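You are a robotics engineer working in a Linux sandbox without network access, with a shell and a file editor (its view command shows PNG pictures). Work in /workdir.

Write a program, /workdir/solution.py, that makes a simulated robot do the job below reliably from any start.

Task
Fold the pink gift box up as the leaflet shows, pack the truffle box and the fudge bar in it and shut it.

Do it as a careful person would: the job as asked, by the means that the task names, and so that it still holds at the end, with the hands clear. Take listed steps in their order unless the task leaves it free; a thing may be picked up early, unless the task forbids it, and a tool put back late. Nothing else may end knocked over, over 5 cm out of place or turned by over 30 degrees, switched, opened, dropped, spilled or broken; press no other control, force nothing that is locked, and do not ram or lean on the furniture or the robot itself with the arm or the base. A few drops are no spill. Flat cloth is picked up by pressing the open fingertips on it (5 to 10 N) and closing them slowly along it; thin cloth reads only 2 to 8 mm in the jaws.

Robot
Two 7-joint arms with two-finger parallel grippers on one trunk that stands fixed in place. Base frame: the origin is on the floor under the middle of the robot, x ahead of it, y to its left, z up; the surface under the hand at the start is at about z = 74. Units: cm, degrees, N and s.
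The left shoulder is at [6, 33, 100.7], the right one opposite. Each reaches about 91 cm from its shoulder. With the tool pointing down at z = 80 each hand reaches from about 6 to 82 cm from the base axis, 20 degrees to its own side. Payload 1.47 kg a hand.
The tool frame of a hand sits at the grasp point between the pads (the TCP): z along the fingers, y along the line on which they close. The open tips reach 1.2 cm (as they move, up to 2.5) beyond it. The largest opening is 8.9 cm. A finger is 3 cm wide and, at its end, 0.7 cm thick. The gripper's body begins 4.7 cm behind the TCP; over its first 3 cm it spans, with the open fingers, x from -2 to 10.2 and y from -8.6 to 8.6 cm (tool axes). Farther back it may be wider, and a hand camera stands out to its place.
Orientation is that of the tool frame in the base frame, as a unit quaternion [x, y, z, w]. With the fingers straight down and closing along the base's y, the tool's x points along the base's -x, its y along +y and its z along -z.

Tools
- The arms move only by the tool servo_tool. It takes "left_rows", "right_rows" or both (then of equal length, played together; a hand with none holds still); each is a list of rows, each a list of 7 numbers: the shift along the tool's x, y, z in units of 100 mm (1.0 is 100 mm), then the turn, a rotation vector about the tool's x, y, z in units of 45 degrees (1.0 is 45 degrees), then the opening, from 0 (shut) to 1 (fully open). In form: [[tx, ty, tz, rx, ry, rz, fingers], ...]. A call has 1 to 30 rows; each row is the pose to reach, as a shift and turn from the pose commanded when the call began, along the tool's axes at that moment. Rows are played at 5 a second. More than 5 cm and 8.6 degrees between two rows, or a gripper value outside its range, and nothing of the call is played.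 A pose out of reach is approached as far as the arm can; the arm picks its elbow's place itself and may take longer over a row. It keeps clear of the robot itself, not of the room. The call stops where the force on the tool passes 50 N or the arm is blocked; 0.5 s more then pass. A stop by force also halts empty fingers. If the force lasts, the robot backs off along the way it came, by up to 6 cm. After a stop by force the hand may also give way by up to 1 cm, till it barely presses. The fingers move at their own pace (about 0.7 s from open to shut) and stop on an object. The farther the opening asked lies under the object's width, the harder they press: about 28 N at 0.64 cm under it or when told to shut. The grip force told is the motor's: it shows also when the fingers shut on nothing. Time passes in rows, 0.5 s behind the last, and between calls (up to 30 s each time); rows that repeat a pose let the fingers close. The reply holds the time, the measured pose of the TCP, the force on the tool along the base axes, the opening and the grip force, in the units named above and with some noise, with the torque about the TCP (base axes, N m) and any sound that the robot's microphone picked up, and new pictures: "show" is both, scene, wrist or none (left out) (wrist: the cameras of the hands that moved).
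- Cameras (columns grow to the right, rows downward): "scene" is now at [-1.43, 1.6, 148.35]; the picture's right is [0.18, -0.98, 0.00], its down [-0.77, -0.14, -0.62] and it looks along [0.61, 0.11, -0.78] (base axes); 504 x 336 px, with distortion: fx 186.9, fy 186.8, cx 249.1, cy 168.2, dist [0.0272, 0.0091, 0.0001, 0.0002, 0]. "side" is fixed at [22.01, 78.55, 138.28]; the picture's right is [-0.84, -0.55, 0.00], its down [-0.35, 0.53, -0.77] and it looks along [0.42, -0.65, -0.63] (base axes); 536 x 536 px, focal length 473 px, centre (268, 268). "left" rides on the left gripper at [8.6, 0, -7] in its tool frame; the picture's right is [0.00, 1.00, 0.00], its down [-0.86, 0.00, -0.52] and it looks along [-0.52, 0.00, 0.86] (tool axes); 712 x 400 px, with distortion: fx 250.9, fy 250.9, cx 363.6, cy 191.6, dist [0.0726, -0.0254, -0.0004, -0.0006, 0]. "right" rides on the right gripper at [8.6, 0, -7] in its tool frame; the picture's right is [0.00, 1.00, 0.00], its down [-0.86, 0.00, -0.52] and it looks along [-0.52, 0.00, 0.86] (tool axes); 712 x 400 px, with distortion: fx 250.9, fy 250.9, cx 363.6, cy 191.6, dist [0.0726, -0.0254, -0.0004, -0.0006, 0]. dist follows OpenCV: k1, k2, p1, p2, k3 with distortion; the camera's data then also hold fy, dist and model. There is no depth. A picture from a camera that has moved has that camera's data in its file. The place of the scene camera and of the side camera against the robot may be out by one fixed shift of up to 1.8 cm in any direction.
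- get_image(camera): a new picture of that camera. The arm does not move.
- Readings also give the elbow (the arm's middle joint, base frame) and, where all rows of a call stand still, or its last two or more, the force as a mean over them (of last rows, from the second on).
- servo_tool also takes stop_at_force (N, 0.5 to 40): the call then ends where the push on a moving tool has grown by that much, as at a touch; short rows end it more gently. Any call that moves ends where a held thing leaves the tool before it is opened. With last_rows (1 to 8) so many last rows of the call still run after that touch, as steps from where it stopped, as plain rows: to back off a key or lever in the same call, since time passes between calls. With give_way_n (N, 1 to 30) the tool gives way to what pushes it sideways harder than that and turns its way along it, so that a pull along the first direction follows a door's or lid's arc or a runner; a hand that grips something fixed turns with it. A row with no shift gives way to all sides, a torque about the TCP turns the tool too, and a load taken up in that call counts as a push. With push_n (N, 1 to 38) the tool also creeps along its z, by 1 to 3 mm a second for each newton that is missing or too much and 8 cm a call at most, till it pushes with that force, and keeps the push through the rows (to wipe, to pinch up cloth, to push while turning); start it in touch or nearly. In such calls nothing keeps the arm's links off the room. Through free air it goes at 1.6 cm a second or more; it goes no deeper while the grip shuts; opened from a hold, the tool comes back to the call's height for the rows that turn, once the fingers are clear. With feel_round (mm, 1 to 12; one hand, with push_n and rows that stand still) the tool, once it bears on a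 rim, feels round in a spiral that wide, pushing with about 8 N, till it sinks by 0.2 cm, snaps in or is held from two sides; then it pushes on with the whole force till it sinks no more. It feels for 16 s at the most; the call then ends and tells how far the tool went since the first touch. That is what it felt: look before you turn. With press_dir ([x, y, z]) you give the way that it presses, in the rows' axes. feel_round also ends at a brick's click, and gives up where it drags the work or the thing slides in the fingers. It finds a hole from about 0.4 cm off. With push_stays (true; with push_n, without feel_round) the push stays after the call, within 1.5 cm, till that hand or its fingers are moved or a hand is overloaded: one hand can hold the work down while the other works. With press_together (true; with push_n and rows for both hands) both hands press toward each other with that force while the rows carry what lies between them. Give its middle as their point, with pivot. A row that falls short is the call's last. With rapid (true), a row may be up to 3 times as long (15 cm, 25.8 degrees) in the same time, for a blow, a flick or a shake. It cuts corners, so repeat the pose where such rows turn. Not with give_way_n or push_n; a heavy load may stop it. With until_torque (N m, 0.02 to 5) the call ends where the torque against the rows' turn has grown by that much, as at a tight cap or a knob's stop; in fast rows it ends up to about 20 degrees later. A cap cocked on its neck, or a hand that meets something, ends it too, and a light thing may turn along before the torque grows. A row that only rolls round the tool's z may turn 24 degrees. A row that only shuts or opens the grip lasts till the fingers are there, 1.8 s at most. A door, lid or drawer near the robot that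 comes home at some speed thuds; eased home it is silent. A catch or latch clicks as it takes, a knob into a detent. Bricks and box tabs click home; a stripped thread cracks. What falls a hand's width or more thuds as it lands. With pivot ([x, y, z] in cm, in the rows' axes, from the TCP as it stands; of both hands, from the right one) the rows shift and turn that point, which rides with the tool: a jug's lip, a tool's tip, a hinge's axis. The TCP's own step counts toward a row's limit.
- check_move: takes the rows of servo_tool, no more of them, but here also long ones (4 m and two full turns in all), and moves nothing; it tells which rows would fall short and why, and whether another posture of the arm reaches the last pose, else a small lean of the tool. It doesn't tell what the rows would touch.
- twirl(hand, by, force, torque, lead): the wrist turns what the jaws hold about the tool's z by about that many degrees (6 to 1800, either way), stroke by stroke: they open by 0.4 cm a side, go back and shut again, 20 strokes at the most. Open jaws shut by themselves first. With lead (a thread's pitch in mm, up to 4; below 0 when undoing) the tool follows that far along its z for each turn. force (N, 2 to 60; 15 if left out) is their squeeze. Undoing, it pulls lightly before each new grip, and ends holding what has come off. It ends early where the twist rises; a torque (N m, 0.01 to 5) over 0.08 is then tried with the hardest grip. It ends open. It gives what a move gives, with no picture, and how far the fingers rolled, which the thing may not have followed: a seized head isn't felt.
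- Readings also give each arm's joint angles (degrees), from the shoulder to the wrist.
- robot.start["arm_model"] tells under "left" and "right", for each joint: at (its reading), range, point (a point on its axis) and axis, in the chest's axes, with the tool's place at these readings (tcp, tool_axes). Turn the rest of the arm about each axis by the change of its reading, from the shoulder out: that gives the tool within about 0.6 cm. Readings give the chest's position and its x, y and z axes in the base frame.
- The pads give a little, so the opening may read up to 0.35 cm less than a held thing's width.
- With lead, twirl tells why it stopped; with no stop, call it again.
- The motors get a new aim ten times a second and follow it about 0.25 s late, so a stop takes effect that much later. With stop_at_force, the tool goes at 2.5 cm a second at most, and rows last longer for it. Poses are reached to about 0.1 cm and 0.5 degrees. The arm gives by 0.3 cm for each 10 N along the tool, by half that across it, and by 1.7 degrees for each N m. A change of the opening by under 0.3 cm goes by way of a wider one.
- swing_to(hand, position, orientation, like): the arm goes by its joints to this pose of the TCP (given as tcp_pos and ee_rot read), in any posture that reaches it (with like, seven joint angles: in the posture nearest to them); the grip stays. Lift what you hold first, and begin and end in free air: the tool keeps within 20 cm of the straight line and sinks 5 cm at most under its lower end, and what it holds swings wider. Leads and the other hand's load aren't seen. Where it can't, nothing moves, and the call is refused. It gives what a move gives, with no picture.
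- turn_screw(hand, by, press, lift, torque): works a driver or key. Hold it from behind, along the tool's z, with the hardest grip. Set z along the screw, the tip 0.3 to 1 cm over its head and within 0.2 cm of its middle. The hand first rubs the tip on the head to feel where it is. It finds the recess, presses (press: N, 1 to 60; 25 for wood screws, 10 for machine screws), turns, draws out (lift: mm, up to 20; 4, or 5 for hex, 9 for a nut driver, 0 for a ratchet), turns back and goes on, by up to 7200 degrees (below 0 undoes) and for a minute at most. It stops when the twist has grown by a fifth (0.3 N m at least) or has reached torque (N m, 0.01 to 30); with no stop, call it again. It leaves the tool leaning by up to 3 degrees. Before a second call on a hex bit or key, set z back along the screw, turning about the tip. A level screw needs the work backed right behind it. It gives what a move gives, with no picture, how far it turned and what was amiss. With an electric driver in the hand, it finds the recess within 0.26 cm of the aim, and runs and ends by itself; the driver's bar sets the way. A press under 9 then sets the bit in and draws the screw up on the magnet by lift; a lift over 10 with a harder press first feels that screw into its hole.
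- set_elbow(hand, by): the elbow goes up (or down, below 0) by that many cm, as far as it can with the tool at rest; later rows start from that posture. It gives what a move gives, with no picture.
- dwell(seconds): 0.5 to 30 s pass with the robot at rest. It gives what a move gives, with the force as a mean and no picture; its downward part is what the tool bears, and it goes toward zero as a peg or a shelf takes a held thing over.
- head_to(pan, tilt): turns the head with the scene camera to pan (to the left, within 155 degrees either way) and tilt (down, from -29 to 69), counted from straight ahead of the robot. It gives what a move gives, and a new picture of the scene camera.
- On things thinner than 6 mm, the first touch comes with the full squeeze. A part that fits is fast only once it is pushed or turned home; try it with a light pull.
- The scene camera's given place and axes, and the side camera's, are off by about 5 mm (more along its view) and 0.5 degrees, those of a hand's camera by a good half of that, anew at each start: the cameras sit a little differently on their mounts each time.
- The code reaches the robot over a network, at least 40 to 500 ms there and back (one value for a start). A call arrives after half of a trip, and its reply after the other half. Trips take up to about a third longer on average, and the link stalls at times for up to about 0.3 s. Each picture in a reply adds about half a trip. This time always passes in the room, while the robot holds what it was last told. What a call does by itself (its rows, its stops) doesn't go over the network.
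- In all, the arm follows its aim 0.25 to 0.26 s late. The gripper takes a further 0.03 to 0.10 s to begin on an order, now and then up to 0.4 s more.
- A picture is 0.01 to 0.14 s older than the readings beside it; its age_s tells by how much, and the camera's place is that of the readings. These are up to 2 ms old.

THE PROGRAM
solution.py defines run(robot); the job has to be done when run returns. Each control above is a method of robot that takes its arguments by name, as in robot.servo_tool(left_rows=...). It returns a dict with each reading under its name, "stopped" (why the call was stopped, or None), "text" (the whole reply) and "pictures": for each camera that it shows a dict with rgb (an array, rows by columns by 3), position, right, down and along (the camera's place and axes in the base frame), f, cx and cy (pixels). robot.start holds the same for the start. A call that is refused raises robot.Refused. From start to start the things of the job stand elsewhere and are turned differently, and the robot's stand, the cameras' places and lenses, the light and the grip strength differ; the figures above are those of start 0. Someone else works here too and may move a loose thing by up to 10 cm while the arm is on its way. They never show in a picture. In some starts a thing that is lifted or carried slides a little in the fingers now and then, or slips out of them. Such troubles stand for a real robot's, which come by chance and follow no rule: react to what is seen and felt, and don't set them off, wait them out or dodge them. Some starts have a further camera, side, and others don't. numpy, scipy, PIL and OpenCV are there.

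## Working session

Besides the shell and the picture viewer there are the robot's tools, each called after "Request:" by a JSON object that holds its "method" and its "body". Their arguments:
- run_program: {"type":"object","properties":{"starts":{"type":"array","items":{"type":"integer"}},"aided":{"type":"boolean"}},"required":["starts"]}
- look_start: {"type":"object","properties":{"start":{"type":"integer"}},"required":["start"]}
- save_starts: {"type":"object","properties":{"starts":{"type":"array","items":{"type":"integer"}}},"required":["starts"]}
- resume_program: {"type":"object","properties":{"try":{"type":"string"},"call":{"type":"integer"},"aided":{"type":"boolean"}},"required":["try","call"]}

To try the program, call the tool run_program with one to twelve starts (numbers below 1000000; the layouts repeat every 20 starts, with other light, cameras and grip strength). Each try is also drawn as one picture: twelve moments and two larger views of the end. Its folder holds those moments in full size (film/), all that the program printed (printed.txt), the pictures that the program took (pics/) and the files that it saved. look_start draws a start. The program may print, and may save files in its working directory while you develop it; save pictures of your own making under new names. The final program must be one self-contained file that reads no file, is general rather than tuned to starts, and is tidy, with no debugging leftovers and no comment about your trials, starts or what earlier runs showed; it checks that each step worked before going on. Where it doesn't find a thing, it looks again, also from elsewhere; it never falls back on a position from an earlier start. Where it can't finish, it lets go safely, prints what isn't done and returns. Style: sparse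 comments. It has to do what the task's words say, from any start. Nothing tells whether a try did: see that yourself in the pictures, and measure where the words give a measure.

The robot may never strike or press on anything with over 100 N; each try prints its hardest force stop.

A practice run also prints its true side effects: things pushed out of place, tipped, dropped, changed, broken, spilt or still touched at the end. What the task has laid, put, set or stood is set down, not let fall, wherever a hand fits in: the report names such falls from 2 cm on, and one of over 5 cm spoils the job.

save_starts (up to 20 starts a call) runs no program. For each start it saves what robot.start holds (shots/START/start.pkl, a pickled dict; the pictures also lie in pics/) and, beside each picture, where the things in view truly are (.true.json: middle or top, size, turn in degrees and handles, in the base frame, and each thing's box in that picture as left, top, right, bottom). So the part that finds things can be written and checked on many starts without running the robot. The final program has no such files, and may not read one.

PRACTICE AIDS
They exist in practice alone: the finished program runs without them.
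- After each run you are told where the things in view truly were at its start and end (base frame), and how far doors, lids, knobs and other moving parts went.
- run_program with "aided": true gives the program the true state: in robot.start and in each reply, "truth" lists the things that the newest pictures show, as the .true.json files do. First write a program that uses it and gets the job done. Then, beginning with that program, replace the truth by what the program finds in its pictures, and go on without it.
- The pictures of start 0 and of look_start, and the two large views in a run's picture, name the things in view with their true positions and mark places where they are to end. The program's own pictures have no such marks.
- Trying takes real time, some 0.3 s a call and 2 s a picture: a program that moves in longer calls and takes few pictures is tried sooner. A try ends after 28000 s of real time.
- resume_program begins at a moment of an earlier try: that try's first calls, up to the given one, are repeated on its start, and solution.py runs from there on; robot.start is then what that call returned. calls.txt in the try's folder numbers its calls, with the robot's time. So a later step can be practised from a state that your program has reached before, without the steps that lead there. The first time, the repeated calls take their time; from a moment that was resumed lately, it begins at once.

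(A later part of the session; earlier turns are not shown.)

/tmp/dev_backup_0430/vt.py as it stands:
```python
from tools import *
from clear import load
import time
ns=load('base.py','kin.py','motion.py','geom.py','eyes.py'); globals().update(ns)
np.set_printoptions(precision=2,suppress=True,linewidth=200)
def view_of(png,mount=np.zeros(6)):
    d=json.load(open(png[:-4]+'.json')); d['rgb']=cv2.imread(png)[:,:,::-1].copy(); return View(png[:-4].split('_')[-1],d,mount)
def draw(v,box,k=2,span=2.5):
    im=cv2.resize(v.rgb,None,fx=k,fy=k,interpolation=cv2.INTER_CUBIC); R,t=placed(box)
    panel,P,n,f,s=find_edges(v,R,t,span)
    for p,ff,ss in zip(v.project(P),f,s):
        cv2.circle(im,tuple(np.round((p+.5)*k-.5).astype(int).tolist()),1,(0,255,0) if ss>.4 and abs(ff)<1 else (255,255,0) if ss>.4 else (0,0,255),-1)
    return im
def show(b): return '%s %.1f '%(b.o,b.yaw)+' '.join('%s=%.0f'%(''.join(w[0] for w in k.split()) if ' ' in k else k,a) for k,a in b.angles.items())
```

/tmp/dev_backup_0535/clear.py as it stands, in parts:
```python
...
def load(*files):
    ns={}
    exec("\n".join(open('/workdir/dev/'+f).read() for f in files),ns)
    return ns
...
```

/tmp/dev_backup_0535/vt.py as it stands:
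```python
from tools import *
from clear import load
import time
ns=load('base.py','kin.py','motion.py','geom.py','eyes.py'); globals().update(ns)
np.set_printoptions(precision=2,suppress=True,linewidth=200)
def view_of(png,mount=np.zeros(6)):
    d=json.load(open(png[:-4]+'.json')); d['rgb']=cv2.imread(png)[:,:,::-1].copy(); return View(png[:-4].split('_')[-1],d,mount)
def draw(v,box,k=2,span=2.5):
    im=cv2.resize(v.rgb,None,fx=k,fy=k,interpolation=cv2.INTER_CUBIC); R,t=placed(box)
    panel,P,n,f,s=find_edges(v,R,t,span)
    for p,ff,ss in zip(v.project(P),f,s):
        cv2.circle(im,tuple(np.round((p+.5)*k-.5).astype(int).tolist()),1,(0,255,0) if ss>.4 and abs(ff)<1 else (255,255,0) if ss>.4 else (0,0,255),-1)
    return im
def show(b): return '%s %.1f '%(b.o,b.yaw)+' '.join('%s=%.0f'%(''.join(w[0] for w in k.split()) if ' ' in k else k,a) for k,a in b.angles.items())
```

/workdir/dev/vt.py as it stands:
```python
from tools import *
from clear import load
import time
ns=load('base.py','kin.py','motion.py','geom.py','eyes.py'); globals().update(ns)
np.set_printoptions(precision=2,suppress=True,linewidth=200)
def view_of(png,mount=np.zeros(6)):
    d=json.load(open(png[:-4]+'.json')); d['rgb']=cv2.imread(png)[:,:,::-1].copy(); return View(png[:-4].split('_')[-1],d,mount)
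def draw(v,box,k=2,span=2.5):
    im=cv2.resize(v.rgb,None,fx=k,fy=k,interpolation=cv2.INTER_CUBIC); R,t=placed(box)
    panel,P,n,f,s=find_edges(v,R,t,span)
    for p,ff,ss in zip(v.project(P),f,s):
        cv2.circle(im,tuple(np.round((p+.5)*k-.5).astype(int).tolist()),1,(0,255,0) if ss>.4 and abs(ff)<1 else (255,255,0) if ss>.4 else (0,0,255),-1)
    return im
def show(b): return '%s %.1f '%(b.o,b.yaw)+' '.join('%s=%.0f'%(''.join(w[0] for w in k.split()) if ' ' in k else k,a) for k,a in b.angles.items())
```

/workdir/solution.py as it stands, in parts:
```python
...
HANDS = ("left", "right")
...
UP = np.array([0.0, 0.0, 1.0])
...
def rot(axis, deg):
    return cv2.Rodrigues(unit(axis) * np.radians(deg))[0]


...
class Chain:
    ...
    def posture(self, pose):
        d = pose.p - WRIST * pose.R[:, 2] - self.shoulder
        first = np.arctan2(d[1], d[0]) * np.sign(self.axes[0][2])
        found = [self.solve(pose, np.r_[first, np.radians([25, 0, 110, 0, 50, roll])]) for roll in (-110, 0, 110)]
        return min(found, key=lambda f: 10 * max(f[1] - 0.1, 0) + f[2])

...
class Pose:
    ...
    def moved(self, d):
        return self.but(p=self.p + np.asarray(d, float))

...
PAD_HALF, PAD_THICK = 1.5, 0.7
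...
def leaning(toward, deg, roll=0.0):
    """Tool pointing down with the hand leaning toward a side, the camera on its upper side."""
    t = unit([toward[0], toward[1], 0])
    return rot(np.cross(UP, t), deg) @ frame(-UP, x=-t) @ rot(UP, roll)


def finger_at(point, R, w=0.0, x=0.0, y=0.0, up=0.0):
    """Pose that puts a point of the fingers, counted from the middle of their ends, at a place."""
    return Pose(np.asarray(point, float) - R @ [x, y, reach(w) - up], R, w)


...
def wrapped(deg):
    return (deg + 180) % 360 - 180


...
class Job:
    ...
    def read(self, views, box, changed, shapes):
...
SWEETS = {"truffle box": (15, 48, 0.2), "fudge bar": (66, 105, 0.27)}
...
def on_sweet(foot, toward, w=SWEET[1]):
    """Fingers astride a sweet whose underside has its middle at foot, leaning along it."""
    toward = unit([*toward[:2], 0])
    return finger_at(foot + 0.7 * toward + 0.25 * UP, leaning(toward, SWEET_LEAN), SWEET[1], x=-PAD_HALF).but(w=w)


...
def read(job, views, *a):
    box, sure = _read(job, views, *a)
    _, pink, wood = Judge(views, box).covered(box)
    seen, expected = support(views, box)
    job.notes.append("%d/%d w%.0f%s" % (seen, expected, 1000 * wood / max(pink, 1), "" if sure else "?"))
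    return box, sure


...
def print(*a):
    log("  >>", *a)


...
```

Request:
{"method": "run_program", "body": {"starts": [29,26], "aided": true}}

```text
start 29: the program ran to its end; ended at 738 s after 342 calls; force stops 0; side effects: none; picture: runs/062_start29/film.png
truly, at the start (base frame, cm): pink gift box middle [56.9, 33.1, 74.1], turned -53.0 degrees; truffle box middle [55.3, -14.2, 76.1], turned 3.0 degrees; pink gift box inside top [57.3, 33.3, 74.3], turned -53.0 degrees; fudge bar middle [54.1, -3.3, 76.1], turned 10.0 degrees; pink gift box left outer wall middle [48.5, 44.2, 74.1], turned to 0.0 degrees (shut 90.0, open 0.0); pink gift box left wall top middle [46.4, 47.0, 74.1], turned to 0.0 degrees (shut 90.0, open 0.0); pink gift box left inner wall middle [44.3, 49.7, 74.1], turned to 0.0 degrees (shut 90.0, open 0.0); pink gift box left front ear middle [41.1, 38.0, 74.1], turned to -0.0 degrees (shut 90.0, open 0.0); pink gift box left back ear middle [56.5, 49.7, 74.1], turned to 0.0 degrees (shut 90.0, open 0.0); pink gift box front wall middle [49.2, 27.2, 74.1], turned to 0.0 degrees (shut 90.0, open 0.0); pink gift box back wall middle [64.8, 39.0, 74.1], turned to -0.0 degrees (shut 90.0, open 0.0); pink gift box left lid wing middle [65.3, 54.5, 74.1], turned to 0.0 degrees (shut 90.0, open 0.0); marble slab middle [54.7, -8.8, 74.6], turned 6.0 degrees; pink gift box lid middle [72.4, 44.8, 74.1], turned to 0.0 degrees (shut 90.0, open 0.0); pink gift box right outer wall middle [65.4, 21.9, 74.1], turned to 0.0 degrees (shut 90.0, open 0.0); pink gift box right front ear middle [57.4, 16.5, 74.1], turned to -0.0 degrees (shut 90.0, open 0.0)
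truly, at the end (base frame, cm): pink gift box middle [53.1, 18.0, 74.1], turned -79.0 degrees; truffle box middle [51.7, 21.6, 75.2], turned 11.0 degrees; pink gift box inside top [53.5, 18.1, 74.3], turned -79.0 degrees; fudge bar middle [53.7, 15.4, 75.2], turned 12.0 degrees; pink gift box left lid wing middle [52.8, 28.3, 85.6], turned to 79.1 degrees (shut 90.0, open 0.0); pink gift box right lid wing middle [56.8, 8.4, 85.6], turned to 78.8 degrees (shut 90.0, open 0.0); pink gift box left wall top middle [51.1, 28.3, 80.5], turned to 81.4 degrees (shut 90.0, open 0.0); marble slab middle [54.7, -8.8, 74.6], turned 6.0 degrees; pink gift box right wall top middle [55.2, 7.7, 80.5], turned to 84.2 degrees (shut 90.0, open 0.0); pink gift box left outer wall middle [51.0, 28.6, 77.3], turned to 89.6 degrees (shut 90.0, open 0.0); pink gift box right front ear middle [51.4, 6.9, 77.3], turned to 89.6 degrees (shut 90.0, open 0.0); pink gift box left inner wall middle [51.2, 27.9, 77.4], turned to 97.9 degrees (shut 90.0, open 0.0); pink gift box left back ear middle [54.6, 29.0, 77.1], turned to 89.6 degrees (shut 90.0, open 0.0); pink gift box left front ear middle [47.3, 27.6, 77.3], turned to 89.6 degrees (shut 90.0, open 0.0); pink gift box right outer wall middle [55.3, 7.4, 77.3], turned to 89.6 degrees (shut 90.0, open 0.0); pink gift box right inner wall middle [55.1, 8.1, 77.4], turned to 95.1 degrees (shut 90.0, open 0.0)
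truly, parts that move: pink gift box left outer wall turns from 90 (shut) to 0 (open) degrees: 0 at the start, -0.9 to 90.4 on the way, 89.6 at the end; pink gift box left wall top turns from 90 (shut) to 0 (open) degrees: 0 at the start, -0.3 to 92 on the way, 81.4 at the end; pink gift box left inner wall turns from 90 (shut) to 0 (open) degrees: 0 at the start, 0 to 110.1 on the way, 97.9 at the end; pink gift box left front ear turns from 90 (shut) to 0 (open) degrees: -0 at the start, -61.8 to 165 on the way, 89.6 at the end; pink gift box left back ear turns from 90 (shut) to 0 (open) degrees: 0 at the start, -2.3 to 136.6 on the way, 89.6 at the end; pink gift box front wall turns from 90 (shut) to 0 (open) degrees: 0 at the start, 0 to 156.6 on the way, 86.9 at the end; pink gift box back wall turns from 90 (shut) to 0 (open) degrees: -0 at the start, -0 to 136.5 on the way, 91.2 at the end; pink gift box left lid wing turns from 90 (shut) to 0 (open) degrees: 0 at the start, 0 to 89.2 on the way, 79.1 at the end

start 26: the program ran to its end; ended at 624 s after 303 calls; force stops 0; side effects: none; picture: runs/062_start26/film.png
truly, at the start (base frame, cm): pink gift box middle [63.5, 28.6, 74.1], turned 25.0 degrees; truffle box middle [78.1, -1.0, 76.1], turned 127.0 degrees; pink gift box inside top [63.3, 28.9, 74.3], turned 25.0 degrees; fudge bar middle [69.8, -8.2, 76.1], turned 134.0 degrees; pink gift box left inner wall middle [44.5, 19.8, 74.1], turned to 0.0 degrees (shut 90.0, open 0.0); pink gift box left back ear middle [47.2, 31.7, 74.1], turned to 0.0 degrees (shut 90.0, open 0.0); pink gift box left wall top middle [47.6, 21.2, 74.1], turned to 0.0 degrees (shut 90.0, open 0.0); pink gift box left outer wall middle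 [50.8, 22.7, 74.1], turned to 0.0 degrees (shut 90.0, open 0.0); pink gift box left lid wing middle [44.3, 41.3, 74.1], turned to 0.0 degrees (shut 90.0, open 0.0); pink gift box left front ear middle [55.3, 14.1, 74.1], turned to -0.0 degrees (shut 90.0, open 0.0); pink gift box back wall middle [59.4, 37.5, 74.1], turned to -0.0 degrees (shut 90.0, open 0.0); pink gift box lid middle [55.3, 46.2, 74.1], turned to 0.0 degrees (shut 90.0, open 0.0); green napkin middle [78.7, -83.5, 76.1], its own corners [[84.0, -84.2, 74.1], [80.8, -93.6, 75.1], [73.6, -88.6, 74.9], [77.6, -71.3, 74.0]], 21% lying open
truly, at the end (base frame, cm): pink gift box middle [49.2, -12.8, 80.4], turned -66.0 degrees; truffle box middle [49.3, 15.8, 74.9], turned -165.0 degrees; pink gift box inside top [49.4, -12.7, 80.1], turned -66.0 degrees; fudge bar middle [69.8, -8.2, 76.1], turned 134.0 degrees; pink gift box front wall middle [50.0, -12.5, 87.9], turned to 86.3 degrees (shut 90.0, open 0.0); pink gift box left front ear middle [46.7, -2.5, 85.1], turned to 89.6 degrees (shut 90.0, open 0.0); pink gift box right front ear middle [55.1, -21.7, 85.1], turned to 89.6 degrees (shut 90.0, open 0.0); pink gift box left inner wall middle [48.0, -2.3, 81.5], turned to 100.8 degrees (shut 90.0, open 0.0); pink gift box left outer wall middle [47.6, -1.7, 81.4], turned to 89.6 degrees (shut 90.0, open 0.0); pink gift box left wall top middle [50.5, -0.8, 82.4], turned to 78.4 degrees (shut 90.0, open 0.0); pink gift box right inner wall middle [56.1, -20.9, 81.5], turned to 99.3 degrees (shut 90.0, open 0.0); pink gift box right outer wall middle [56.3, -21.6, 81.4], turned to 89.6 degrees (shut 90.0, open 0.0); pink gift box right wall top middle [58.9, -20.1, 82.4], turned to 80.0 degrees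 (shut 90.0, open 0.0); pink gift box left back ear middle [49.0, -1.5, 77.7], turned to 89.6 degrees (shut 90.0, open 0.0); pink gift box back wall middle [53.9, -10.8, 74.8], turned to 84.6 degrees (shut 90.0, open 0.0); pink gift box right back ear middle [57.3, -20.8, 77.7], turned to 89.5 degrees (shut 90.0, open 0.0)
truly, parts that move: pink gift box left inner wall turns from 90 (shut) to 0 (open) degrees: 0 at the start, 0 to 110 on the way, 100.8 at the end; pink gift box left back ear turns from 90 (shut) to 0 (open) degrees: 0 at the start, -2.5 to 134.7 on the way, 89.6 at the end; pink gift box left wall top turns from 90 (shut) to 0 (open) degrees: 0 at the start, -0.3 to 88.6 on the way, 78.4 at the end; pink gift box left outer wall turns from 90 (shut) to 0 (open) degrees: 0 at the start, -1.7 to 90.5 on the way, 89.6 at the end; pink gift box left lid wing turns from 90 (shut) to 0 (open) degrees: 0 at the start, 0 to 3.8 on the way, 0.5 at the end; pink gift box left front ear turns from 90 (shut) to 0 (open) degrees: -0 at the start, -56.2 to 165.5 on the way, 89.6 at the end; pink gift box back wall turns from 90 (shut) to 0 (open) degrees: -0 at the start, -0 to 136.7 on the way, 84.6 at the end; pink gift box lid turns from 90 (shut) to 0 (open) degrees: 0 at the start, -2.1 to 10.3 on the way, -1.4 at the end
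```

```bash
cd /workdir/dev; ./lg 2 170 | grep -v "^   swing"
```

```text
== 062_start26/
#1 folding the front wall up @13 t=20 real=24 {'swi': 5, 'ser': 6, 'get': 8} (63,29,25)
  drag 507/615 w3 [24 t=44]  moved [0.1, -2.6] -1.1 | err 0.01 0.06 -0.0 
  drag 489/543 w3 [33 t=61]  moved [0.5, 0.0] 1.2 | err -0.03 0.14 0.2 
  approach 220/335 w6 [39 t=72]  | err -0.18 -0.00 0.1 
  scoop_front 130/223 w8 [44 t=79]  | err -0.03 0.03 0.2 
  raise_front 105/126 w5 [53 t=96] front=33 | err -0.00 0.01 0.2 
  raise_front 525/638 w1 [60 t=115] front=82 Lfe=-29 Rfe=-29 | err -0.05 0.06 0.3 
#2 folding the back wall up @60 t=115 real=145 {'swi': 5, 'ser': 107, 'get': 19} (57,17,5)
  approach 412/509 w5 [63 t=123]  | err -0.08 0.06 0.3 
  bring 539/645 w2 [72 t=141]  | err -0.10 0.04 0.3 
  approach 428/502 w8 [75 t=146]  | err -0.07 0.03 0.4 
  raise_back 85/130 w7 [90 t=178] back=19 | err 0.03 0.25 0.3 
  raise_back 423/533 w1 [98 t=202] Lfe=-26 Rfe=-25 back=64 moved [-0.1, -0.4] -0.5 | err -0.03 0.02 0.2 
#3 folding the ears in @98 t=202 real=268 {'swi': 7, 'ser': 213, 'get': 30} (61,17,0)
  approach 339/415 w2 [101 t=207]  | err -0.12 0.01 0.1 
  bring 481/556 w6 [111 t=229] back=55 | err 0.01 -0.14 0.2 
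  approach 354/412 w3 [114 t=232]  | err 0.08 -0.07 0.4 
  fold_ears 221/292 w2 [121 t=251] Lfe=-19 Rbe=73 | err 0.08 0.05 -0.1 Lfe+6
  fold_ears 223/304 w2 [126 t=266] Rfe=95 | err 0.09 0.00 -0.2 Lfe+8 Rfe+7
  approach 301/346 w4 [131 t=273] front=83 Lfe=-25 Rfe=92 back=54 lid=2 | err -0.00 -0.13 0.3 Rfe+4
  fold_ears 205/263 w8 [138 t=292] Lbe=72 | err -0.09 -0.08 0.3 Rfe+5
  fold_ears 209/277 w4 [143 t=307] Lfe=95 | err -0.17 -0.14 0.0 Lfe+7 Rfe+4
#4 folding the side walls up @145 t=313 real=441 {'swi': 8, 'ser': 367, 'get': 41} (50,14,-90)
  approach 316/388 w4 [148 t=315] front=84 Rfe=89 | err -0.07 -0.08 0.1 Lfe+6
  raise_sides 47/58 w3 [153 t=324] Rfe=92 moved [-0.0, 0.3] 0.8 | err -0.06 0.20 0.7 Lfe+6 Rfe+5
  raise_sides 177/247 w8 [159 t=339] Lo=47 | err -0.12 -0.11 0.2 Lfe+5 Rfe+4
  approach 289/363 w2 [165 t=350] Lfe=88 | err 0.07 -0.06 0.2 Rfe+4
  raise_sides 55/92 w4 [170 t=359] Lbe=76 | err -0.01 -0.14 0.5 Lbe+5 Rfe+4
  raise_sides 166/240 w4 [178 t=378] Ro=46 | err 0.03 0.03 0.1 
#5 rolling the right wall in @181 t=389 real=573 {'swi': 14, 'ser': 476, 'get': 51} (50,14,-89)
  approach 281/439 w6 [184 t=392]  | err 0.08 -0.02 0.1 
  roll_side 207/324 w1 [192 t=412] back=85 lid=9 Lo=40 Ro=91 moved [0.1, -0.8] -1.7 | err 0.17 0.03 0.3 Lbe-9
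   ! [195] stopped in row 4 (right hand): the held thing left the tool
   ! [196] stopped in row 1 (right hand): the held thing left the tool
   ! [198] stopped in row 3 (right hand): the held thing left the tool
   ! [204] heard: click, click
  latch True [2.3, 1.98, 1.72, 1.33, 0.97, 0.97, 0.97, 1.36, 3.43]
#6 rolling the left wall in @213 t=458 real=684 {'swi': 20, 'ser': 573, 'get': 57} (49,14,-91)
  approach 214/350 w4 [216 t=460] front=85 moved [0.1, -0.7] 4.0 | err -0.02 -0.06 0.3 
  approach 206/333 w4 [219 t=462]  | err -0.00 -0.09 0.2 
  roll_side 108/206 w3 [228 t=483] back=86 Lo=89 moved [0.2, 0.4] -0.0 | err 0.09 0.24 0.2 
   ! [232] stopped in row 3 (left hand): the held thing left the tool
   ! [236] heard: click, click
  latch True [2.47, 1.55, 0.97, 0.9, 0.96, 1.36, 3.47]
#7 packing the truffle box @243 t=518 real=785 {'swi': 30, 'ser': 654, 'get': 63} (49,14,-87)
  pack 280/476 w11 [245 t=518]  moved [-0.3, -0.4] 0.3 | err -0.04 -0.03 0.1 
  approach 210/369 w4 [248 t=522]  | err -0.06 -0.03 0.2 
  bring 257/535 w8 [255 t=536]  | err -0.02 -0.06 0.0 
  truffle box [257] at [21.7 20.6  0.6] err [-0.2  2.2 -0.6] 1 tilt 0
  truffle box [263] at [20.6 22.5  0.6] err [ 0.   0.1 -0.6] 0 tilt 0
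  truffle box [265] at [20.7 22.5  0.6] err [-0.1  0.1 -0.6] 1 tilt 0
   ! [266] the left wrist leant on something, up to 17 N / stopped in row 2 (left hand): the arm was blocked (hand on something outside)
  >> packing the truffle box: the left hand was held up
   ! [268] left hand out of reach, : row 7 (row 7: the arm is stretched; short by 3.0 cm and 0.0 degrees)
   ! [269] left hand out of reach, : row 1 (row 1: the arm is stretched; short by 3.3 cm and 0.0 degrees)
   ! [270] left hand out of reach, : row 3 (row 3: the arm is stretched; short by 3.2 cm and 0.0 degrees)
   ! [271] left hand out of reach, : row 1 (row 1: the arm is stretched; short by 2.8 cm and 0.0 degrees)
  attempt 505/882 w8 [275 t=566] front=80 | err 0.00 0.03 0.2 front-6
  pack 172/419 w14 [277 t=566]  | err 0.01 0.05 0.3 front-6
  truffle box [279] at [21.9 20.6  0.6] err [-0.5  2.1 -0.6] 2 tilt 0
  truffle box [285] at [20.8 22.4  0.6] err [-0.1  0.  -0.6] 0 tilt 0
  truffle box [287] at [20.9 22.4  0.6] err [-0.2  0.  -0.6] 1 tilt 0
  truffle box [292] at [-3.2 -0.5  8.8] err [-1.1 -0.1 -0.3] -1 tilt 0
  pack 8/207 w3839? 64/719 w111? 112/498 w7? [298 t=608]  | err -24.42 6.33 2.9 front-6 TILT 72
  >> packing the truffle box: the box is not to be seen as it should be
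FAILED packing the truffle box 303
== 062_start29/
#1 folding the front wall up @13 t=19 real=23 {'swi': 5, 'ser': 5, 'get': 8} (57,33,-53)
  drag 465/617 w3 [22 t=43]  moved [-1.1, 0.1] 1.2 | err -0.07 0.13 0.1 
  drag 474/538 w2 [33 t=64]  moved [0.2, 0.1] -2.0 | err -0.03 0.28 0.1 
  approach 214/343 w8 [39 t=75]  | err 0.00 0.09 -0.1 
  scoop_front 109/214 w13 [46 t=85]  | err 0.23 0.05 -0.0 
  raise_front 101/118 w4 [56 t=105] front=32 moved [-0.0, 0.6] 0.9 | err 0.27 0.11 -0.0 
  raise_front 494/630 w3 [63 t=125] front=83 Lfe=-32 Rfe=-32 | err 0.02 0.20 0.1 
#2 folding the back wall up @63 t=125 real=159 {'swi': 5, 'ser': 121, 'get': 19} (51,24,0)
  approach 409/501 w3 [66 t=133]  | err -0.07 0.26 0.0 
  bring 508/635 w5 [76 t=154]  | err -0.01 0.20 0.1 
  approach 363/503 w8 [79 t=159] front=78 | err -0.09 0.20 0.2 front-5
  raise_back 81/124 w7 [96 t=195] back=19 moved [0.3, 0.1] 1.0 | err 0.42 0.33 0.9 Lfe-6
  raise_back 436/543 w5 [104 t=219] Lfe=-29 Rfe=-27 back=64 moved [-0.3, -0.3] -1.2 | err 0.09 0.18 0.2 
#3 folding the ears in @104 t=219 real=289 {'swi': 7, 'ser': 236, 'get': 28} (57,15,0)
  approach 310/437 w2 [107 t=226]  | err 0.13 0.02 0.0 
  bring 413/505 w7 [115 t=247] front=83 back=57 | err -0.05 0.05 0.3 
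  approach 361/434 w2 [118 t=251]  | err -0.01 0.08 0.5 
  fold_ears 222/293 w8 [125 t=269] Lfe=-20 lid=-0 Rbe=72 | err 0.00 0.30 -0.1 Lfe+8
  fold_ears 226/306 w8 [132 t=287] Rfe=94 | err 0.01 0.29 -0.0 Lfe+10 Rfe+9
  approach 223/312 w4 [137 t=294] front=85 Lfe=-26 Rfe=87 lid=3 | err -0.16 0.12 0.6 
  fold_ears 168/216 w6 [144 t=314] lid=-0 Lbe=75 | err -0.25 -0.02 0.2 
  fold_ears 170/224 w4 [149 t=329] Lfe=100 | err -0.34 -0.11 -0.0 Lfe+12
#4 folding the side walls up @151 t=335 real=466 {'swi': 9, 'ser': 393, 'get': 39} (44,32,-89)
  approach 214/330 w3 [154 t=337] front=86 | err -0.25 0.13 0.6 Lfe+10
  raise_sides 39/83 w4? 325/568 w3 [160 t=346] front=90 moved [0.2, 0.4] 1.3 | err -0.19 0.42 1.2 front+10 Lfe+10
  raise_sides 142/196 w5 [166 t=362] front=80 Lfe=92 Lo=48 moved [-0.1, -0.3] -1.2 | err -0.28 0.06 0.3 Lo+4 Lfe+4
  approach 277/367 w3 [172 t=374] Lfe=87 Rfe=88 Lo=45 | err -0.02 0.12 0.4 
  raise_sides 33/77 w4? 354/542 w5 [178 t=383] front=84 back=61 moved [-0.1, 0.5] -0.3 | err 0.01 0.40 -0.1 back+4
  raise_sides 171/237 w7 [186 t=403] front=80 back=57 Ro=47 | err 0.02 0.25 0.2 
#5 rolling the right wall in @189 t=414 real=604 {'swi': 14, 'ser': 502, 'get': 53} (45,32,-87)
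  approach 293/439 w7 [192 t=416]  | err 0.03 0.23 0.1 Rfe+4
  roll_side 170/291 w16 [200 t=436] Lfe=83 Ro=90 | err 0.42 0.12 0.4 Lbe-11
   ! [202] stopped in row 8 (right hand): the held thing left the tool
   ! [212] heard: click, click
  latch True [2.07, 2.07, 1.96, 1.76, 1.7, 0.93, 0.93, 0.95, 1.4, 3.49]
#6 rolling the left wall in @219 t=482 real=717 {'swi': 21, 'ser': 601, 'get': 58} (45,32,-87)
  approach 158/362 w10 [222 t=484] front=87 lid=5 Lbe=80 moved [-0.2, -0.4] 2.2 | err 0.02 0.09 0.1 Lt-4 Rt-4 Ri+4
  roll_side 95/211 w12 [231 t=506] back=89 lid=-0 Lo=92 | err -0.11 0.15 0.0 Rt-4 Ri+4
   ! [235] stopped in row 3 (left hand): the held thing left the tool
   ! [242] heard: click, click
  latch True [2.57, 2.0, 1.95, 1.85, 1.39, 0.97, 0.97, 0.97, 1.34, 3.46]
#7 packing the truffle box @249 t=546 real=826 {'swi': 31, 'ser': 692, 'get': 62} (45,32,-86)
  pack 234/485 w13 [251 t=546] lid=3 moved [-0.0, -0.0] 1.4 | err -0.12 0.13 1.1 Rt-4 Ri+4
  approach 150/358 w15 [254 t=549]  | err -0.14 0.00 0.6 Rt-4 Ri+4
  bring 229/462 w10 [262 t=566]  | err -0.15 0.20 0.3 Rt-4 Ri+4
  truffle box [264] at [32.3 -3.3  0.6] err [ 0.3 -0.2 -0.6] -0 tilt 0
  truffle box [269] at [32.4 -3.4  0.6] err [ 0.2 -0.4 -0.6] -0 tilt 0
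  truffle box [271] at [32.4 -3.5  0.6] err [ 0.1 -0.4 -0.6] -1 tilt 0
  truffle box [276] at [-3.  -1.3  8.8] err [ 0.6 -0.1 -0.1] -4 tilt 0
  pack 85/215 w12 [280 t=602]  moved [0.5, -0.0] 0.0 | err 0.33 0.19 0.2 Rt-4
  truffle box [281] at [-3.3 -0.3  0.3] err [ 0.1 -0.4  0. ] 1 tilt 0
#8 packing the fudge bar @284 t=612 real=893 {'swi': 37, 'ser': 739, 'get': 72} (53,17,-80)
  pack 244/452 w17 [286 t=612]  moved [-0.5, -0.0] 0.1 | err -0.16 0.16 0.2 Rt-4 Ri+4
  fudge bar [288] at [21.2 -2.5  0.6] err [ 0.3 -0.1 -0.6] -3 tilt 0
  fudge bar [293] at [21.4 -2.8  0.6] err [ 0.  -0.3 -0.6] 0 tilt 0
  fudge bar [295] at [21.4 -2.8  0.6] err [ 0.1 -0.4 -0.6] -0 tilt 0
  fudge bar [300] at [ 3.1 -1.4  8.8] err [ 0.2 -0.2  0. ] -2 tilt 0
  pack 69/214 w10 [304 t=647]  moved [0.5, 0.1] -0.2 | err 0.31 0.23 -0.1 Rt-4 Ri+4
  fudge bar [305] at [2.7 0.4 0.3] err [ 0.3 -0.3  0. ] 1 tilt 0
#9 shutting the lid @308 t=657 real=929 {'swi': 41, 'ser': 763, 'get': 79} (53,17,-80)
  approach 84/166 w14 [314 t=665] front=90 lid=-4 moved [-0.2, -0.3] 1.4 | err 0.12 -0.08 1.4 lid-5 Rt-4 Ri+4
  fold_wings 244/504 w3 [326 t=700] lid=32 Lw=90 Rw=20 | err -0.21 0.10 -0.1 Lw+4 Rt-4 Ri+4 Rw-66
  >> shutting the lid: the wings sprang out
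  attempt 510/805 w7 [330 t=705]  | err -0.26 0.05 0.1 Rt-4 Ri+4 Rw-66
  approach 134/290 w30 [336 t=722]  | err -0.20 -0.06 0.5 Rt-4 Ri+4 Rw-67
  >> shutting the lid: a wing was not caught
FAILED shutting the lid 342
```

View /workdir/runs/062_start26/film.png

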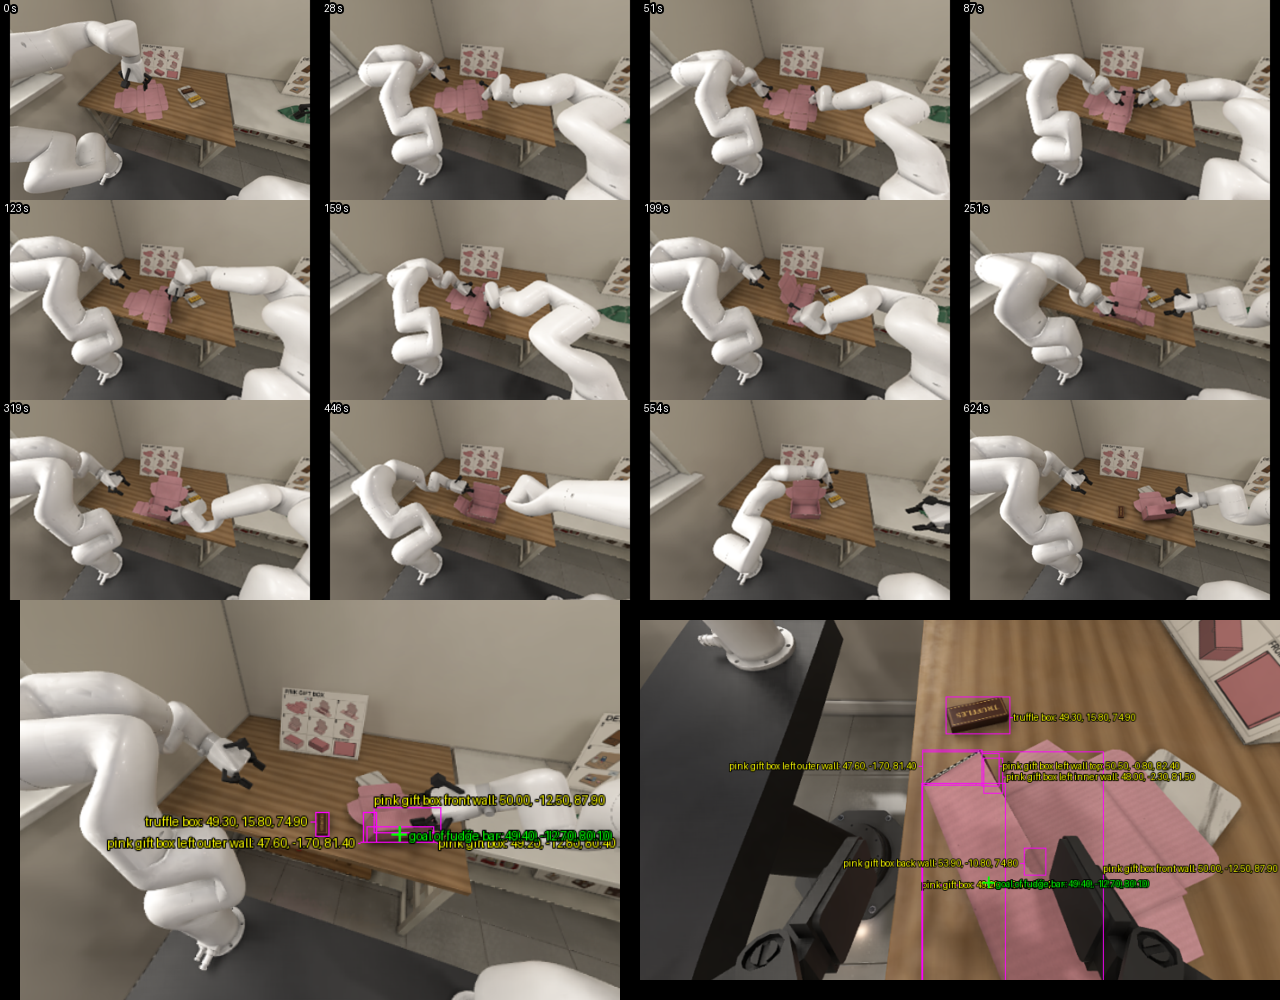

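```bash
cd /workdir/dev; cat > t29.py <<'E'
import sys,pickle,json,glob
exec(open('/workdir/solution.py').read().split("import pickle, os")[0])
S=pickle.load(open('/workdir/runs/061_start6/states.pkl','rb'))[-1]
chains={h:Chain(S['model'],h) for h in HANDS}
c=chains['right']
foot=np.array([78.1,-1,75.2])
for off in (0,15,20,25,30):
    row=[]
    for lean in (28,36,44,52):
        t=rot(UP,127+off)[:,0]
        q=finger_at(foot+0.25*UP+1.5*rot(UP,127)[:,0],leaning(t,lean),8,x=-PAD_HALF)
        r=[c.posture(p) for p in (q,q.moved(4*UP))]
        row.append("%d: j4 %d/%d miss %.1f/%.1f"%(lean,np.degrees(r[0][0][3]),np.degrees(r[1][0][3]),r[0][1],r[1][1]))
    print(off,row)
for L in range(20):
    T={}
    for f in glob.glob('/workdir/shots/%d/**/*.true.json'%L,recursive=True):
        d=json.load(open(f)); d=d['things'] if isinstance(d,dict) else d
        T.update({x['name']:x for x in d})
    out=[]
    for n in SWEETS:
        if n not in T: out.append('?'); continue
        foot=np.array(T[n]['centre'])-0.9*UP
        o=[]
        for turn in (0,180):
            t=rot(UP,T[n]['yaw']+turn)[:,0]
            r=[c.posture(on_sweet(foot+h*UP,t)) for h in (0,10)]
            o.append("%4d: j4 %3d m%.1f odd %.1f"%(wrapped(T[n]['yaw']+turn),np.degrees(min(x[0][3] for x in r)),max(x[1] for x in r),max(x[2] for x in r)))
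        out.append("(%.0f,%.0f) "%tuple(foot[:2])+" | ".join(o))
    print(L,*out,sep="   ")
E
python3 t29.py
```

```text
0 ['28: j4 39/42 miss 7.0/8.5', '36: j4 18/41 miss 23.2/12.8', '44: j4 40/43 miss 11.0/15.5', '52: j4 18/21 miss 25.6/15.3']
15 ['28: j4 33/1 miss 3.4/3.2', '36: j4 23/24 miss 1.2/1.0', '44: j4 27/22 miss 0.5/0.1', '52: j4 22/33 miss 0.0/0.0']
20 ['28: j4 30/33 miss 1.1/1.4', '36: j4 27/31 miss 0.0/0.0', '44: j4 40/43 miss 0.0/0.0', '52: j4 45/48 miss 0.0/0.0']
25 ['28: j4 26/24 miss 0.3/0.2', '36: j4 42/44 miss 0.0/0.0', '44: j4 50/52 miss 0.0/0.0', '52: j4 54/56 miss 0.0/0.0']
30 ['28: j4 35/36 miss 0.0/0.0', '36: j4 50/51 miss 0.0/0.0', '44: j4 57/59 miss 0.0/0.0', '52: j4 60/63 miss 0.0/0.0']
0   (66,-7)  136: j4  86 m0.0 odd 0.1 |  -44: j4  35 m0.0 odd 0.2   (59,-16)  143: j4 117 m0.0 odd 0.1 |  -37: j4  78 m0.0 odd 0.1
1   (60,-24)   92: j4  98 m0.0 odd 0.1 |  -88: j4 106 m0.0 odd 0.1   (49,-25)   98: j4 126 m0.0 odd 0.1 |  -82: j4 128 m0.0 odd 0.1
2   (46,-20)  175: j4 148 m0.0 odd 0.3 |   -5: j4 108 m0.0 odd 0.2   (45,-30) -178: j4 165 m0.0 odd 0.1 |    2: j4 112 m0.6 odd 0.3
3   (62,-26)  -57: j4  80 m0.0 odd 0.1 |  123: j4 111 m0.0 odd 0.1   (71,-19)  -50: j4  20 m3.8 odd 0.3 |  130: j4  86 m0.0 odd 0.1
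4   (65,-27)   -4: j4  27 m0.7 odd 0.5 |  176: j4 124 m0.0 odd 0.1   (65,-16)    3: j4  19 m6.5 odd 0.5 | -177: j4 118 m0.0 odd 0.1
5   (50,-12)  165: j4 135 m0.0 odd 0.2 |  -15: j4  93 m0.0 odd 0.1   (48,-23)  172: j4 150 m0.0 odd 0.3 |   -8: j4 103 m0.0 odd 0.2
6   (78,-1)  127: j4   7 m13.9 odd 0.4 |  -53: j4  38 m24.2 odd 0.3   (70,-8)  134: j4  75 m0.0 odd 0.2 |  -46: j4  19 m10.1 odd 0.4
7   (62,-11)  131: j4 100 m0.0 odd 0.1 |  -49: j4  73 m0.0 odd 0.1   (54,-19)  138: j4 128 m0.0 odd 0.2 |  -42: j4  97 m0.0 odd 0.1
8   (53,-16)   90: j4 103 m0.0 odd 0.1 |  -90: j4 122 m0.0 odd 0.1   (42,-17)   96: j4 127 m0.0 odd 0.1 |  -84: j4 142 m0.0 odd 0.1
9   (55,-14)    3: j4  72 m0.0 odd 0.3 | -177: j4 136 m0.0 odd 0.2   (54,-3)   10: j4  54 m0.0 odd 0.3 | -170: j4 127 m0.0 odd 0.2
10   (61,-20)   81: j4  83 m0.0 odd 0.1 |  -99: j4 109 m0.0 odd 0.1   (50,-19)   87: j4 112 m0.0 odd 0.1 |  -93: j4 131 m0.0 odd 0.1
11   (61,-28)    5: j4  58 m0.0 odd 0.5 | -175: j4 134 m0.0 odd 0.0   (59,-17)   11: j4  55 m0.0 odd 0.4 | -169: j4 132 m0.0 odd 0.0
12   (42,-28)   84: j4 137 m0.0 odd 0.1 |  -96: j4 148 m0.0 odd 0.1   (31,-28)   90: j4 156 m0.0 odd 0.1 |  -90: j4 165 m0.0 odd 0.2
13   (50,-11)  126: j4 120 m0.0 odd 0.1 |  -54: j4 111 m0.0 odd 0.1   (41,-18)  132: j4 145 m0.0 odd 0.1 |  -48: j4 130 m0.0 odd 0.1
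14   (48,-13)  172: j4 139 m0.0 odd 0.3 |   -8: j4  96 m0.0 odd 0.2   (47,-24)  178: j4 156 m0.0 odd 0.1 |   -2: j4 105 m0.0 odd 0.3
15   (63,-40)   32: j4  59 m0.0 odd 0.2 | -148: j4 119 m0.0 odd 0.2   (57,-31)   39: j4  86 m0.0 odd 0.2 | -141: j4 132 m0.0 odd 0.2
16   (56,-30)  146: j4 134 m0.0 odd 0.2 |  -34: j4  90 m0.0 odd 0.2   (50,-39)  152: j4 150 m0.0 odd 0.3 |  -28: j4 100 m0.0 odd 0.2
17   (47,-14)  -72: j4 127 m0.0 odd 0.1 |  108: j4 121 m0.0 odd 0.1   (58,-10)  -66: j4  98 m0.0 odd 0.1 |  114: j4  98 m0.0 odd 0.1
18   (57,-30)   51: j4  89 m0.0 odd 0.1 | -129: j4 129 m0.0 odd 0.2   (48,-24)   58: j4 110 m0.0 odd 0.1 | -122: j4 144 m0.0 odd 0.2
19   (46,-23)  -86: j4 136 m0.0 odd 0.1 |   94: j4 128 m0.0 odd 0.1   (57,-22)  -79: j4 109 m0.0 odd 0.1 |  101: j4 108 m0.0 odd 0.1
```

```bash
cd /workdir/dev; cat eyes.py; cat t9.py
```

```text
NAMES = list(PANELS)
SWEEP = {"front": (0, 100), "back": (0, 95), "ear": (-60, 100), "outer": (0, 95), "top": (0, 90), "inner": (0, 100),
         "lid": (-5, 90), "tuck": (0, 105), "wing": (0, 95)}
MAP_CORNER, MAP_STEP = np.array([-25.0, -14.0]), 0.05


def sweep(name):
    return [{name: angle} for angle in steps(*SWEEP[name.split()[-1]], 5)]


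def carried_by(name):
    """The panel and all that hang on it."""
    return [name] + [n for child in NAMES if PANELS[child][0] == name for n in carried_by(child)]


def draw_blank():
    labels = np.full((930, 1000), -1, np.int16)
    for i, name in enumerate(NAMES):
        cv2.fillPoly(labels, [np.round((np.array(PANELS[name][3]) - MAP_CORNER) / MAP_STEP).astype(np.int32)], i)
    return labels


LABELS = draw_blank()
MOVES = {name: np.isin(NAMES, carried_by(name)) for name in NAMES}


def label_at(uv):
    cell = np.clip(np.round((uv - MAP_CORNER) / MAP_STEP), 0, np.array(LABELS.shape[::-1]) - 1).astype(int)
    return LABELS[cell[..., 1], cell[..., 0]]


def sample_outlines():
    rows = []
    for i, name in enumerate(NAMES):
        shape = np.array(PANELS[name][3], float)
        for a, b in zip(shape, np.roll(shape, -1, 0)):
            n = int(round(np.linalg.norm(b - a) / 0.9))
            rows += [(i, *(a + (b - a) * (k + 0.5) / n), z, *unit(b - a), 0) for k in range(n) for z in (0, CARD)]
    rows = np.array(rows)
    return rows[:, 0].astype(int), rows[:, 1:4], rows[:, 4:]


EDGE_PANEL, EDGE_POINT, EDGE_WAY = sample_outlines()
FACE_POINT = flat([p for p in product(np.arange(-23, 24, 2.3), np.arange(-12, 31, 2.3)) if label_at(np.array(p)) >= 0])
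FACE_PANEL = label_at(FACE_POINT[:, :2])


def placed(box):
    R, t = map(np.array, zip(*[box.placing(name) for name in NAMES]))
    return box.R @ R, box.at(t)


def first_hit(R, t, origin, rays):
    """How far each ray goes to the card, and whether it ends on a face rather than a cut edge."""
    o, d = np.einsum("pji,pj->pi", R, origin - t)[:, None], rays @ R
    near = np.where(o[..., 2] > CARD / 2, CARD, 0.0)
    depths = []
    for z in (near, CARD / 2, CARD - near):
        s = (z - o[..., 2]) / np.where(np.abs(d[..., 2]) > 1e-6, d[..., 2], 1e-6)
        hit = label_at(o[..., :2] + s[..., None] * d[..., :2]) == np.arange(len(NAMES))[:, None]
        depths.append(np.where(hit & (s > 0), s, np.inf).min(0))
    depth = np.min(depths, 0)
    return depth, depths[0] < depth + 0.6


def sample(image, uv, border=0.0):
    flat_uv = np.asarray(uv, np.float32).reshape(-1, 2)
    padded = np.pad(flat_uv, ((0, 1000 - len(flat_uv) % 1000), (0, 0))).reshape(-1, 1000, 2)
    values = cv2.remap(image, padded, None, cv2.INTER_LINEAR, borderValue=border)
    return values.reshape(-1, *image.shape[2:])[:len(flat_uv)].reshape(*np.shape(uv)[:-1], *image.shape[2:])


def between(value, low, high, soft):
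    return np.clip(np.minimum(value - low, high - value) / soft + 0.5, 0, 1)


class View(Camera):
    """A picture, with how pink and how wooden each pixel is."""

    def __init__(self, name, picture, mount=np.zeros(6), cast=(0.0, 0.0)):
        super().__init__(picture)
        self.name, self.told = name, (self.pos, self.R)
        self.set_mount(mount)
        self.set_cast(cast)

    def set_cast(self, cast):
        light = np.log(cv2.GaussianBlur(self.rgb.astype(np.float32), (0, 0), 0.7) + 6)
        self.red, self.blue = (light[..., k] - light[..., 1] - float(c) for k, c in zip((0, 2), cast))
        self.bright = light[..., 1]
        self.pink = np.clip(0.5 + (self.red + self.blue - 0.11) / 0.3, 0, 1)
        self.wood = between(self.blue, -0.6, -0.22, 0.1) * between(self.red, 0.14, 0.37, 0.05) * (1 - self.pink)
        self.evidence = 1.25 * self.pink - 0.75 * self.wood - 0.25

    def set_mount(self, mount):
        pos, R = self.told
        self.pos, self.R = pos + R @ mount[:3], R @ cv2.Rodrigues(mount[3:])[0]

    def cover(self, shapes):
        """The pixels in which these convex shapes lie."""
        mask = np.zeros(self.pink.shape, np.uint8)
        for uv in map(self.project, shapes):
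            if uv.min() > -1e4:
                cv2.fillConvexPoly(mask, cv2.convexHull(np.int32(uv)), 1)
        return mask > 0

    def overlook(self, shapes):
        """Take nothing for wood where these shapes may be in front."""
        mask = self.cover(shapes)
        self.wood[mask], self.evidence[mask] = 0, np.maximum(self.evidence[mask], 0)

    def inside(self, uv, margin=3):
        return ((uv > margin) & (uv < np.array(self.rgb.shape[1::-1]) - 1 - margin)).all(-1)


def find_edges(view, R, t, span, panels=None):
    """Where the card should end in the picture, and how far from there it does (pixels along the normal)."""
    keep = np.ones(len(EDGE_PANEL), bool) if panels is None else panels[EDGE_PANEL]
    panel = EDGE_PANEL[keep]
    points = np.einsum("nij,nj->ni", R[panel], EDGE_POINT[keep]) + t[panel]
    ways = np.einsum("nij,nj->ni", R[panel], EDGE_WAY[keep])
    far = np.linalg.norm(points - view.pos, axis=1)
    rays = (points - view.pos) / far[:, None]
    across = np.cross(rays, ways)
    length = np.linalg.norm(across, axis=1)
    across /= length[:, None] + 1e-9
    uv, pixel = view.project(points), 1 / view.K[0, 0]
    (depth_a, pink_a), (depth_b, pink_b) = [first_hit(R, t, view.pos, rays + s * 0.6 * pixel * across) for s in (-1, 1)]
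    use = (pink_a != pink_b) & (np.minimum(depth_a, depth_b) > far - 1.0) & (length > 0.3) & view.inside(uv, 5)
    across *= np.where(pink_a, 1, -1)[:, None]
    panel, points, far, across, uv = panel[use], points[use], far[use], across[use], uv[use]
    step = view.project(points + (far * pixel)[:, None] * across) - uv
    offsets = np.arange(-span - 1.5, span + 1.6, 0.5)
    profile = sample(view.pink, uv[:, None] + offsets[:, None] * step[:, None], np.nan)
    drop = np.nan_to_num(profile[:, :-4] - profile[:, 4:])
    offsets = offsets[2:-2]
    best = 1 + (drop * np.exp(-0.5 * (offsets / span) ** 2))[:, 1:-1].argmax(1)
    left, peak, right = (drop[np.arange(len(best)), best + k] for k in (-1, 0, 1))
    found = offsets[best] + 0.5 * np.clip((right - left) / np.maximum(2 * (2 * peak - left - right), 1e-3), -1, 1)
    return panel, points, across / (far * pixel)[:, None], found, np.clip((peak - 0.2) / 0.4, 0, 1)


def fit(views, box, free, mounts=None, spans=(12, 9, 6, 4, 3, 2, 2)):
    """Move the box and the free creases (name: doubt in degrees) until the outlines meet the pictures.

    With mounts, also find how the cameras sit."""
    cameras = list(mounts or ())
    doubt = np.array([3, 3, 1e-4, 5, *free.values()]
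                     + [d for name in cameras for d in [0.3 if name in HANDS else 1.5] * 3 + [0.008] * 3], float)
    x = np.r_[box.o, box.yaw, [box.angles.get(name, 0.0) for name in free], [m for name in cameras for m in mounts[name]]]
    prior = np.r_[x[:4 + len(free)], np.zeros(6 * len(cameras))]
    for span in spans:
        R, t = placed(box)
        H, g = np.diag(doubt ** -2), (prior - x) / doubt ** 2
        for view in views:
            panel, points, normal, found, sure = find_edges(view, R, t, span)
            J = np.zeros((len(found), len(x)))
            J[:, :3], J[:, 3] = normal, np.radians(np.cross(points - box.o, normal)[:, 2])
            for k, name in enumerate(free):
                crease = box.crease(name)
                J[:, 4 + k] = MOVES[name][panel] * np.radians(np.cross(points - box.at(crease.o), normal) @ box.R @ crease.axis)
            if view.name in cameras:
                k = 4 + len(free) + 6 * cameras.index(view.name)
                J[:, k:k + 3], J[:, k + 3:k + 6] = -normal @ view.R, -np.cross(points - view.pos, normal) @ view.R
            weight = sure / (1 + (found / (0.35 * span)) ** 2) / 2
            H, g = H + (J.T * weight) @ J, g + (J.T * weight) @ found
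        x = x + np.linalg.solve(H, g)
        box = Box(*x[:4], {**box.angles, **dict(zip(free, x[4:]))})
        for k, name in enumerate(cameras):
            mounts[name] = x[4 + len(free) + 6 * k:][:6]
        for view in views:
            if view.name in cameras:
                view.set_mount(mounts[view.name])
    return box


def support(views, box, name="base"):
    """How many points of the outline of a panel and of those it carries are seen in place, and how many should be."""
    R, t = placed(box)
    edges = [find_edges(view, R, t, 2.5, MOVES[name]) for view in views]
    return sum((sure * (np.abs(found) < 1.8)).sum() for *_, found, sure in edges), sum(len(e[0]) for e in edges)


def search(views, box, reach_cm, reach_deg, step):
    """The place near by at which the box covers the most pink."""
    R, t = placed(box)
    points = np.einsum("nij,nj->ni", R[FACE_PANEL], FACE_POINT) + t[FACE_PANEL] - box.o
    shifts = np.arange(-reach_cm, reach_cm + 0.1, step)
    places = box.o + flat(list(product(shifts, shifts)), 0)
    turns = np.arange(-reach_deg, reach_deg + 0.1, 3 * step)
    score = np.array([sum(sample(v.evidence, v.project(places[:, None] + points @ rot(UP, turn).T)).mean(1) for v in views) for turn in turns])
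    i, j = np.unravel_index(score.argmax(), score.shape)
    return Box(*places[j], box.yaw + turns[i], box.angles)


class Judge:
    """Scores guesses about the box by the pink and the wood that they cover, and by the outlines found."""

    def __init__(self, views, box):
        self.views, self.grids = views, []
        for view in views:
            uv = np.stack(np.meshgrid(*[np.arange(3.0, n, 6) for n in view.rgb.shape[1::-1]]), -1).reshape(-1, 2)
            rays = view.rays(uv)
            near = np.linalg.norm(np.cross(rays, box.at([0, 6, 3]) - view.pos), axis=1) / np.linalg.norm(rays, axis=1) < 29
            self.grids.append((view.pos, rays[near], *(sample(image, uv[near]) for image in (view.evidence, view.pink, view.wood))))

    def covered(self, box):
        R, t = placed(box)
        hits = [np.isfinite(first_hit(R, t, origin, rays)[0]) for origin, rays, *_ in self.grids]
        return np.sum([[values[hit].sum() for values in grid[2:]] for hit, grid in zip(hits, self.grids)], 0)

    def score(self, box, name="base"):
        seen, expected = support(self.views, box, name)
        return self.covered(box)[0] + 1.5 * seen - 0.5 * expected

    def trusts(self, box, stray=0.04):
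        _, pink, wood = self.covered(box)
        seen, expected = support(self.views, box)
        return wood < stray * pink and seen > max(40, 0.25 * expected)

    def scan(self, box, guesses):
        """The best of these guesses about some creases, with a slight liking for the angles expected."""
        def worth(guess):
            return self.score(box.folded(**guess), next(iter(guess))) - 0.05 * sum(abs(a - box[name]) for name, a in guess.items())

        return box.folded(**max([{name: box[name] for name in guesses[0]}, *guesses], key=worth))
from vt import *
import pic
def record(tag,call):
    run=sorted(glob.glob('/workdir/runs/%s*'%tag))[-1]
    r=[r for r in pickle.load(open(run+'/sees.pkl','rb')) if r['call']==call][0]
    fs=sorted(glob.glob(run+'/pics/*.png')); V=[]
    P={n:f for t,n,f in pic.pictures(tag)}
    for name,n,pos in r['shots']:
        v=view_of(P[n],r['mounts'][name]); v.set_cast(r['casts'][name]); V.append(v)
        assert np.allclose(v.told[0],pos,atol=.02),(P[n],pos)
    return r,V
def box_of(t): return Box(*t[0],t[1],t[2])
if __name__=='__main__':
    ims=[]
    for c in sys.argv[2:]:
        r,V=record(sys.argv[1],int(c))
        for v in V[:2]:
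            im=draw(v,box_of(r['got']),1); ims+=[im,np.uint8(np.dstack([v.pink,v.wood,0*v.pink])*255)]
    save('a.png',montage(ims,2),0.8)
```

```bash
cd /workdir/dev; python3 t9.py 062_start29 326 330
```

```text
(no output)
```

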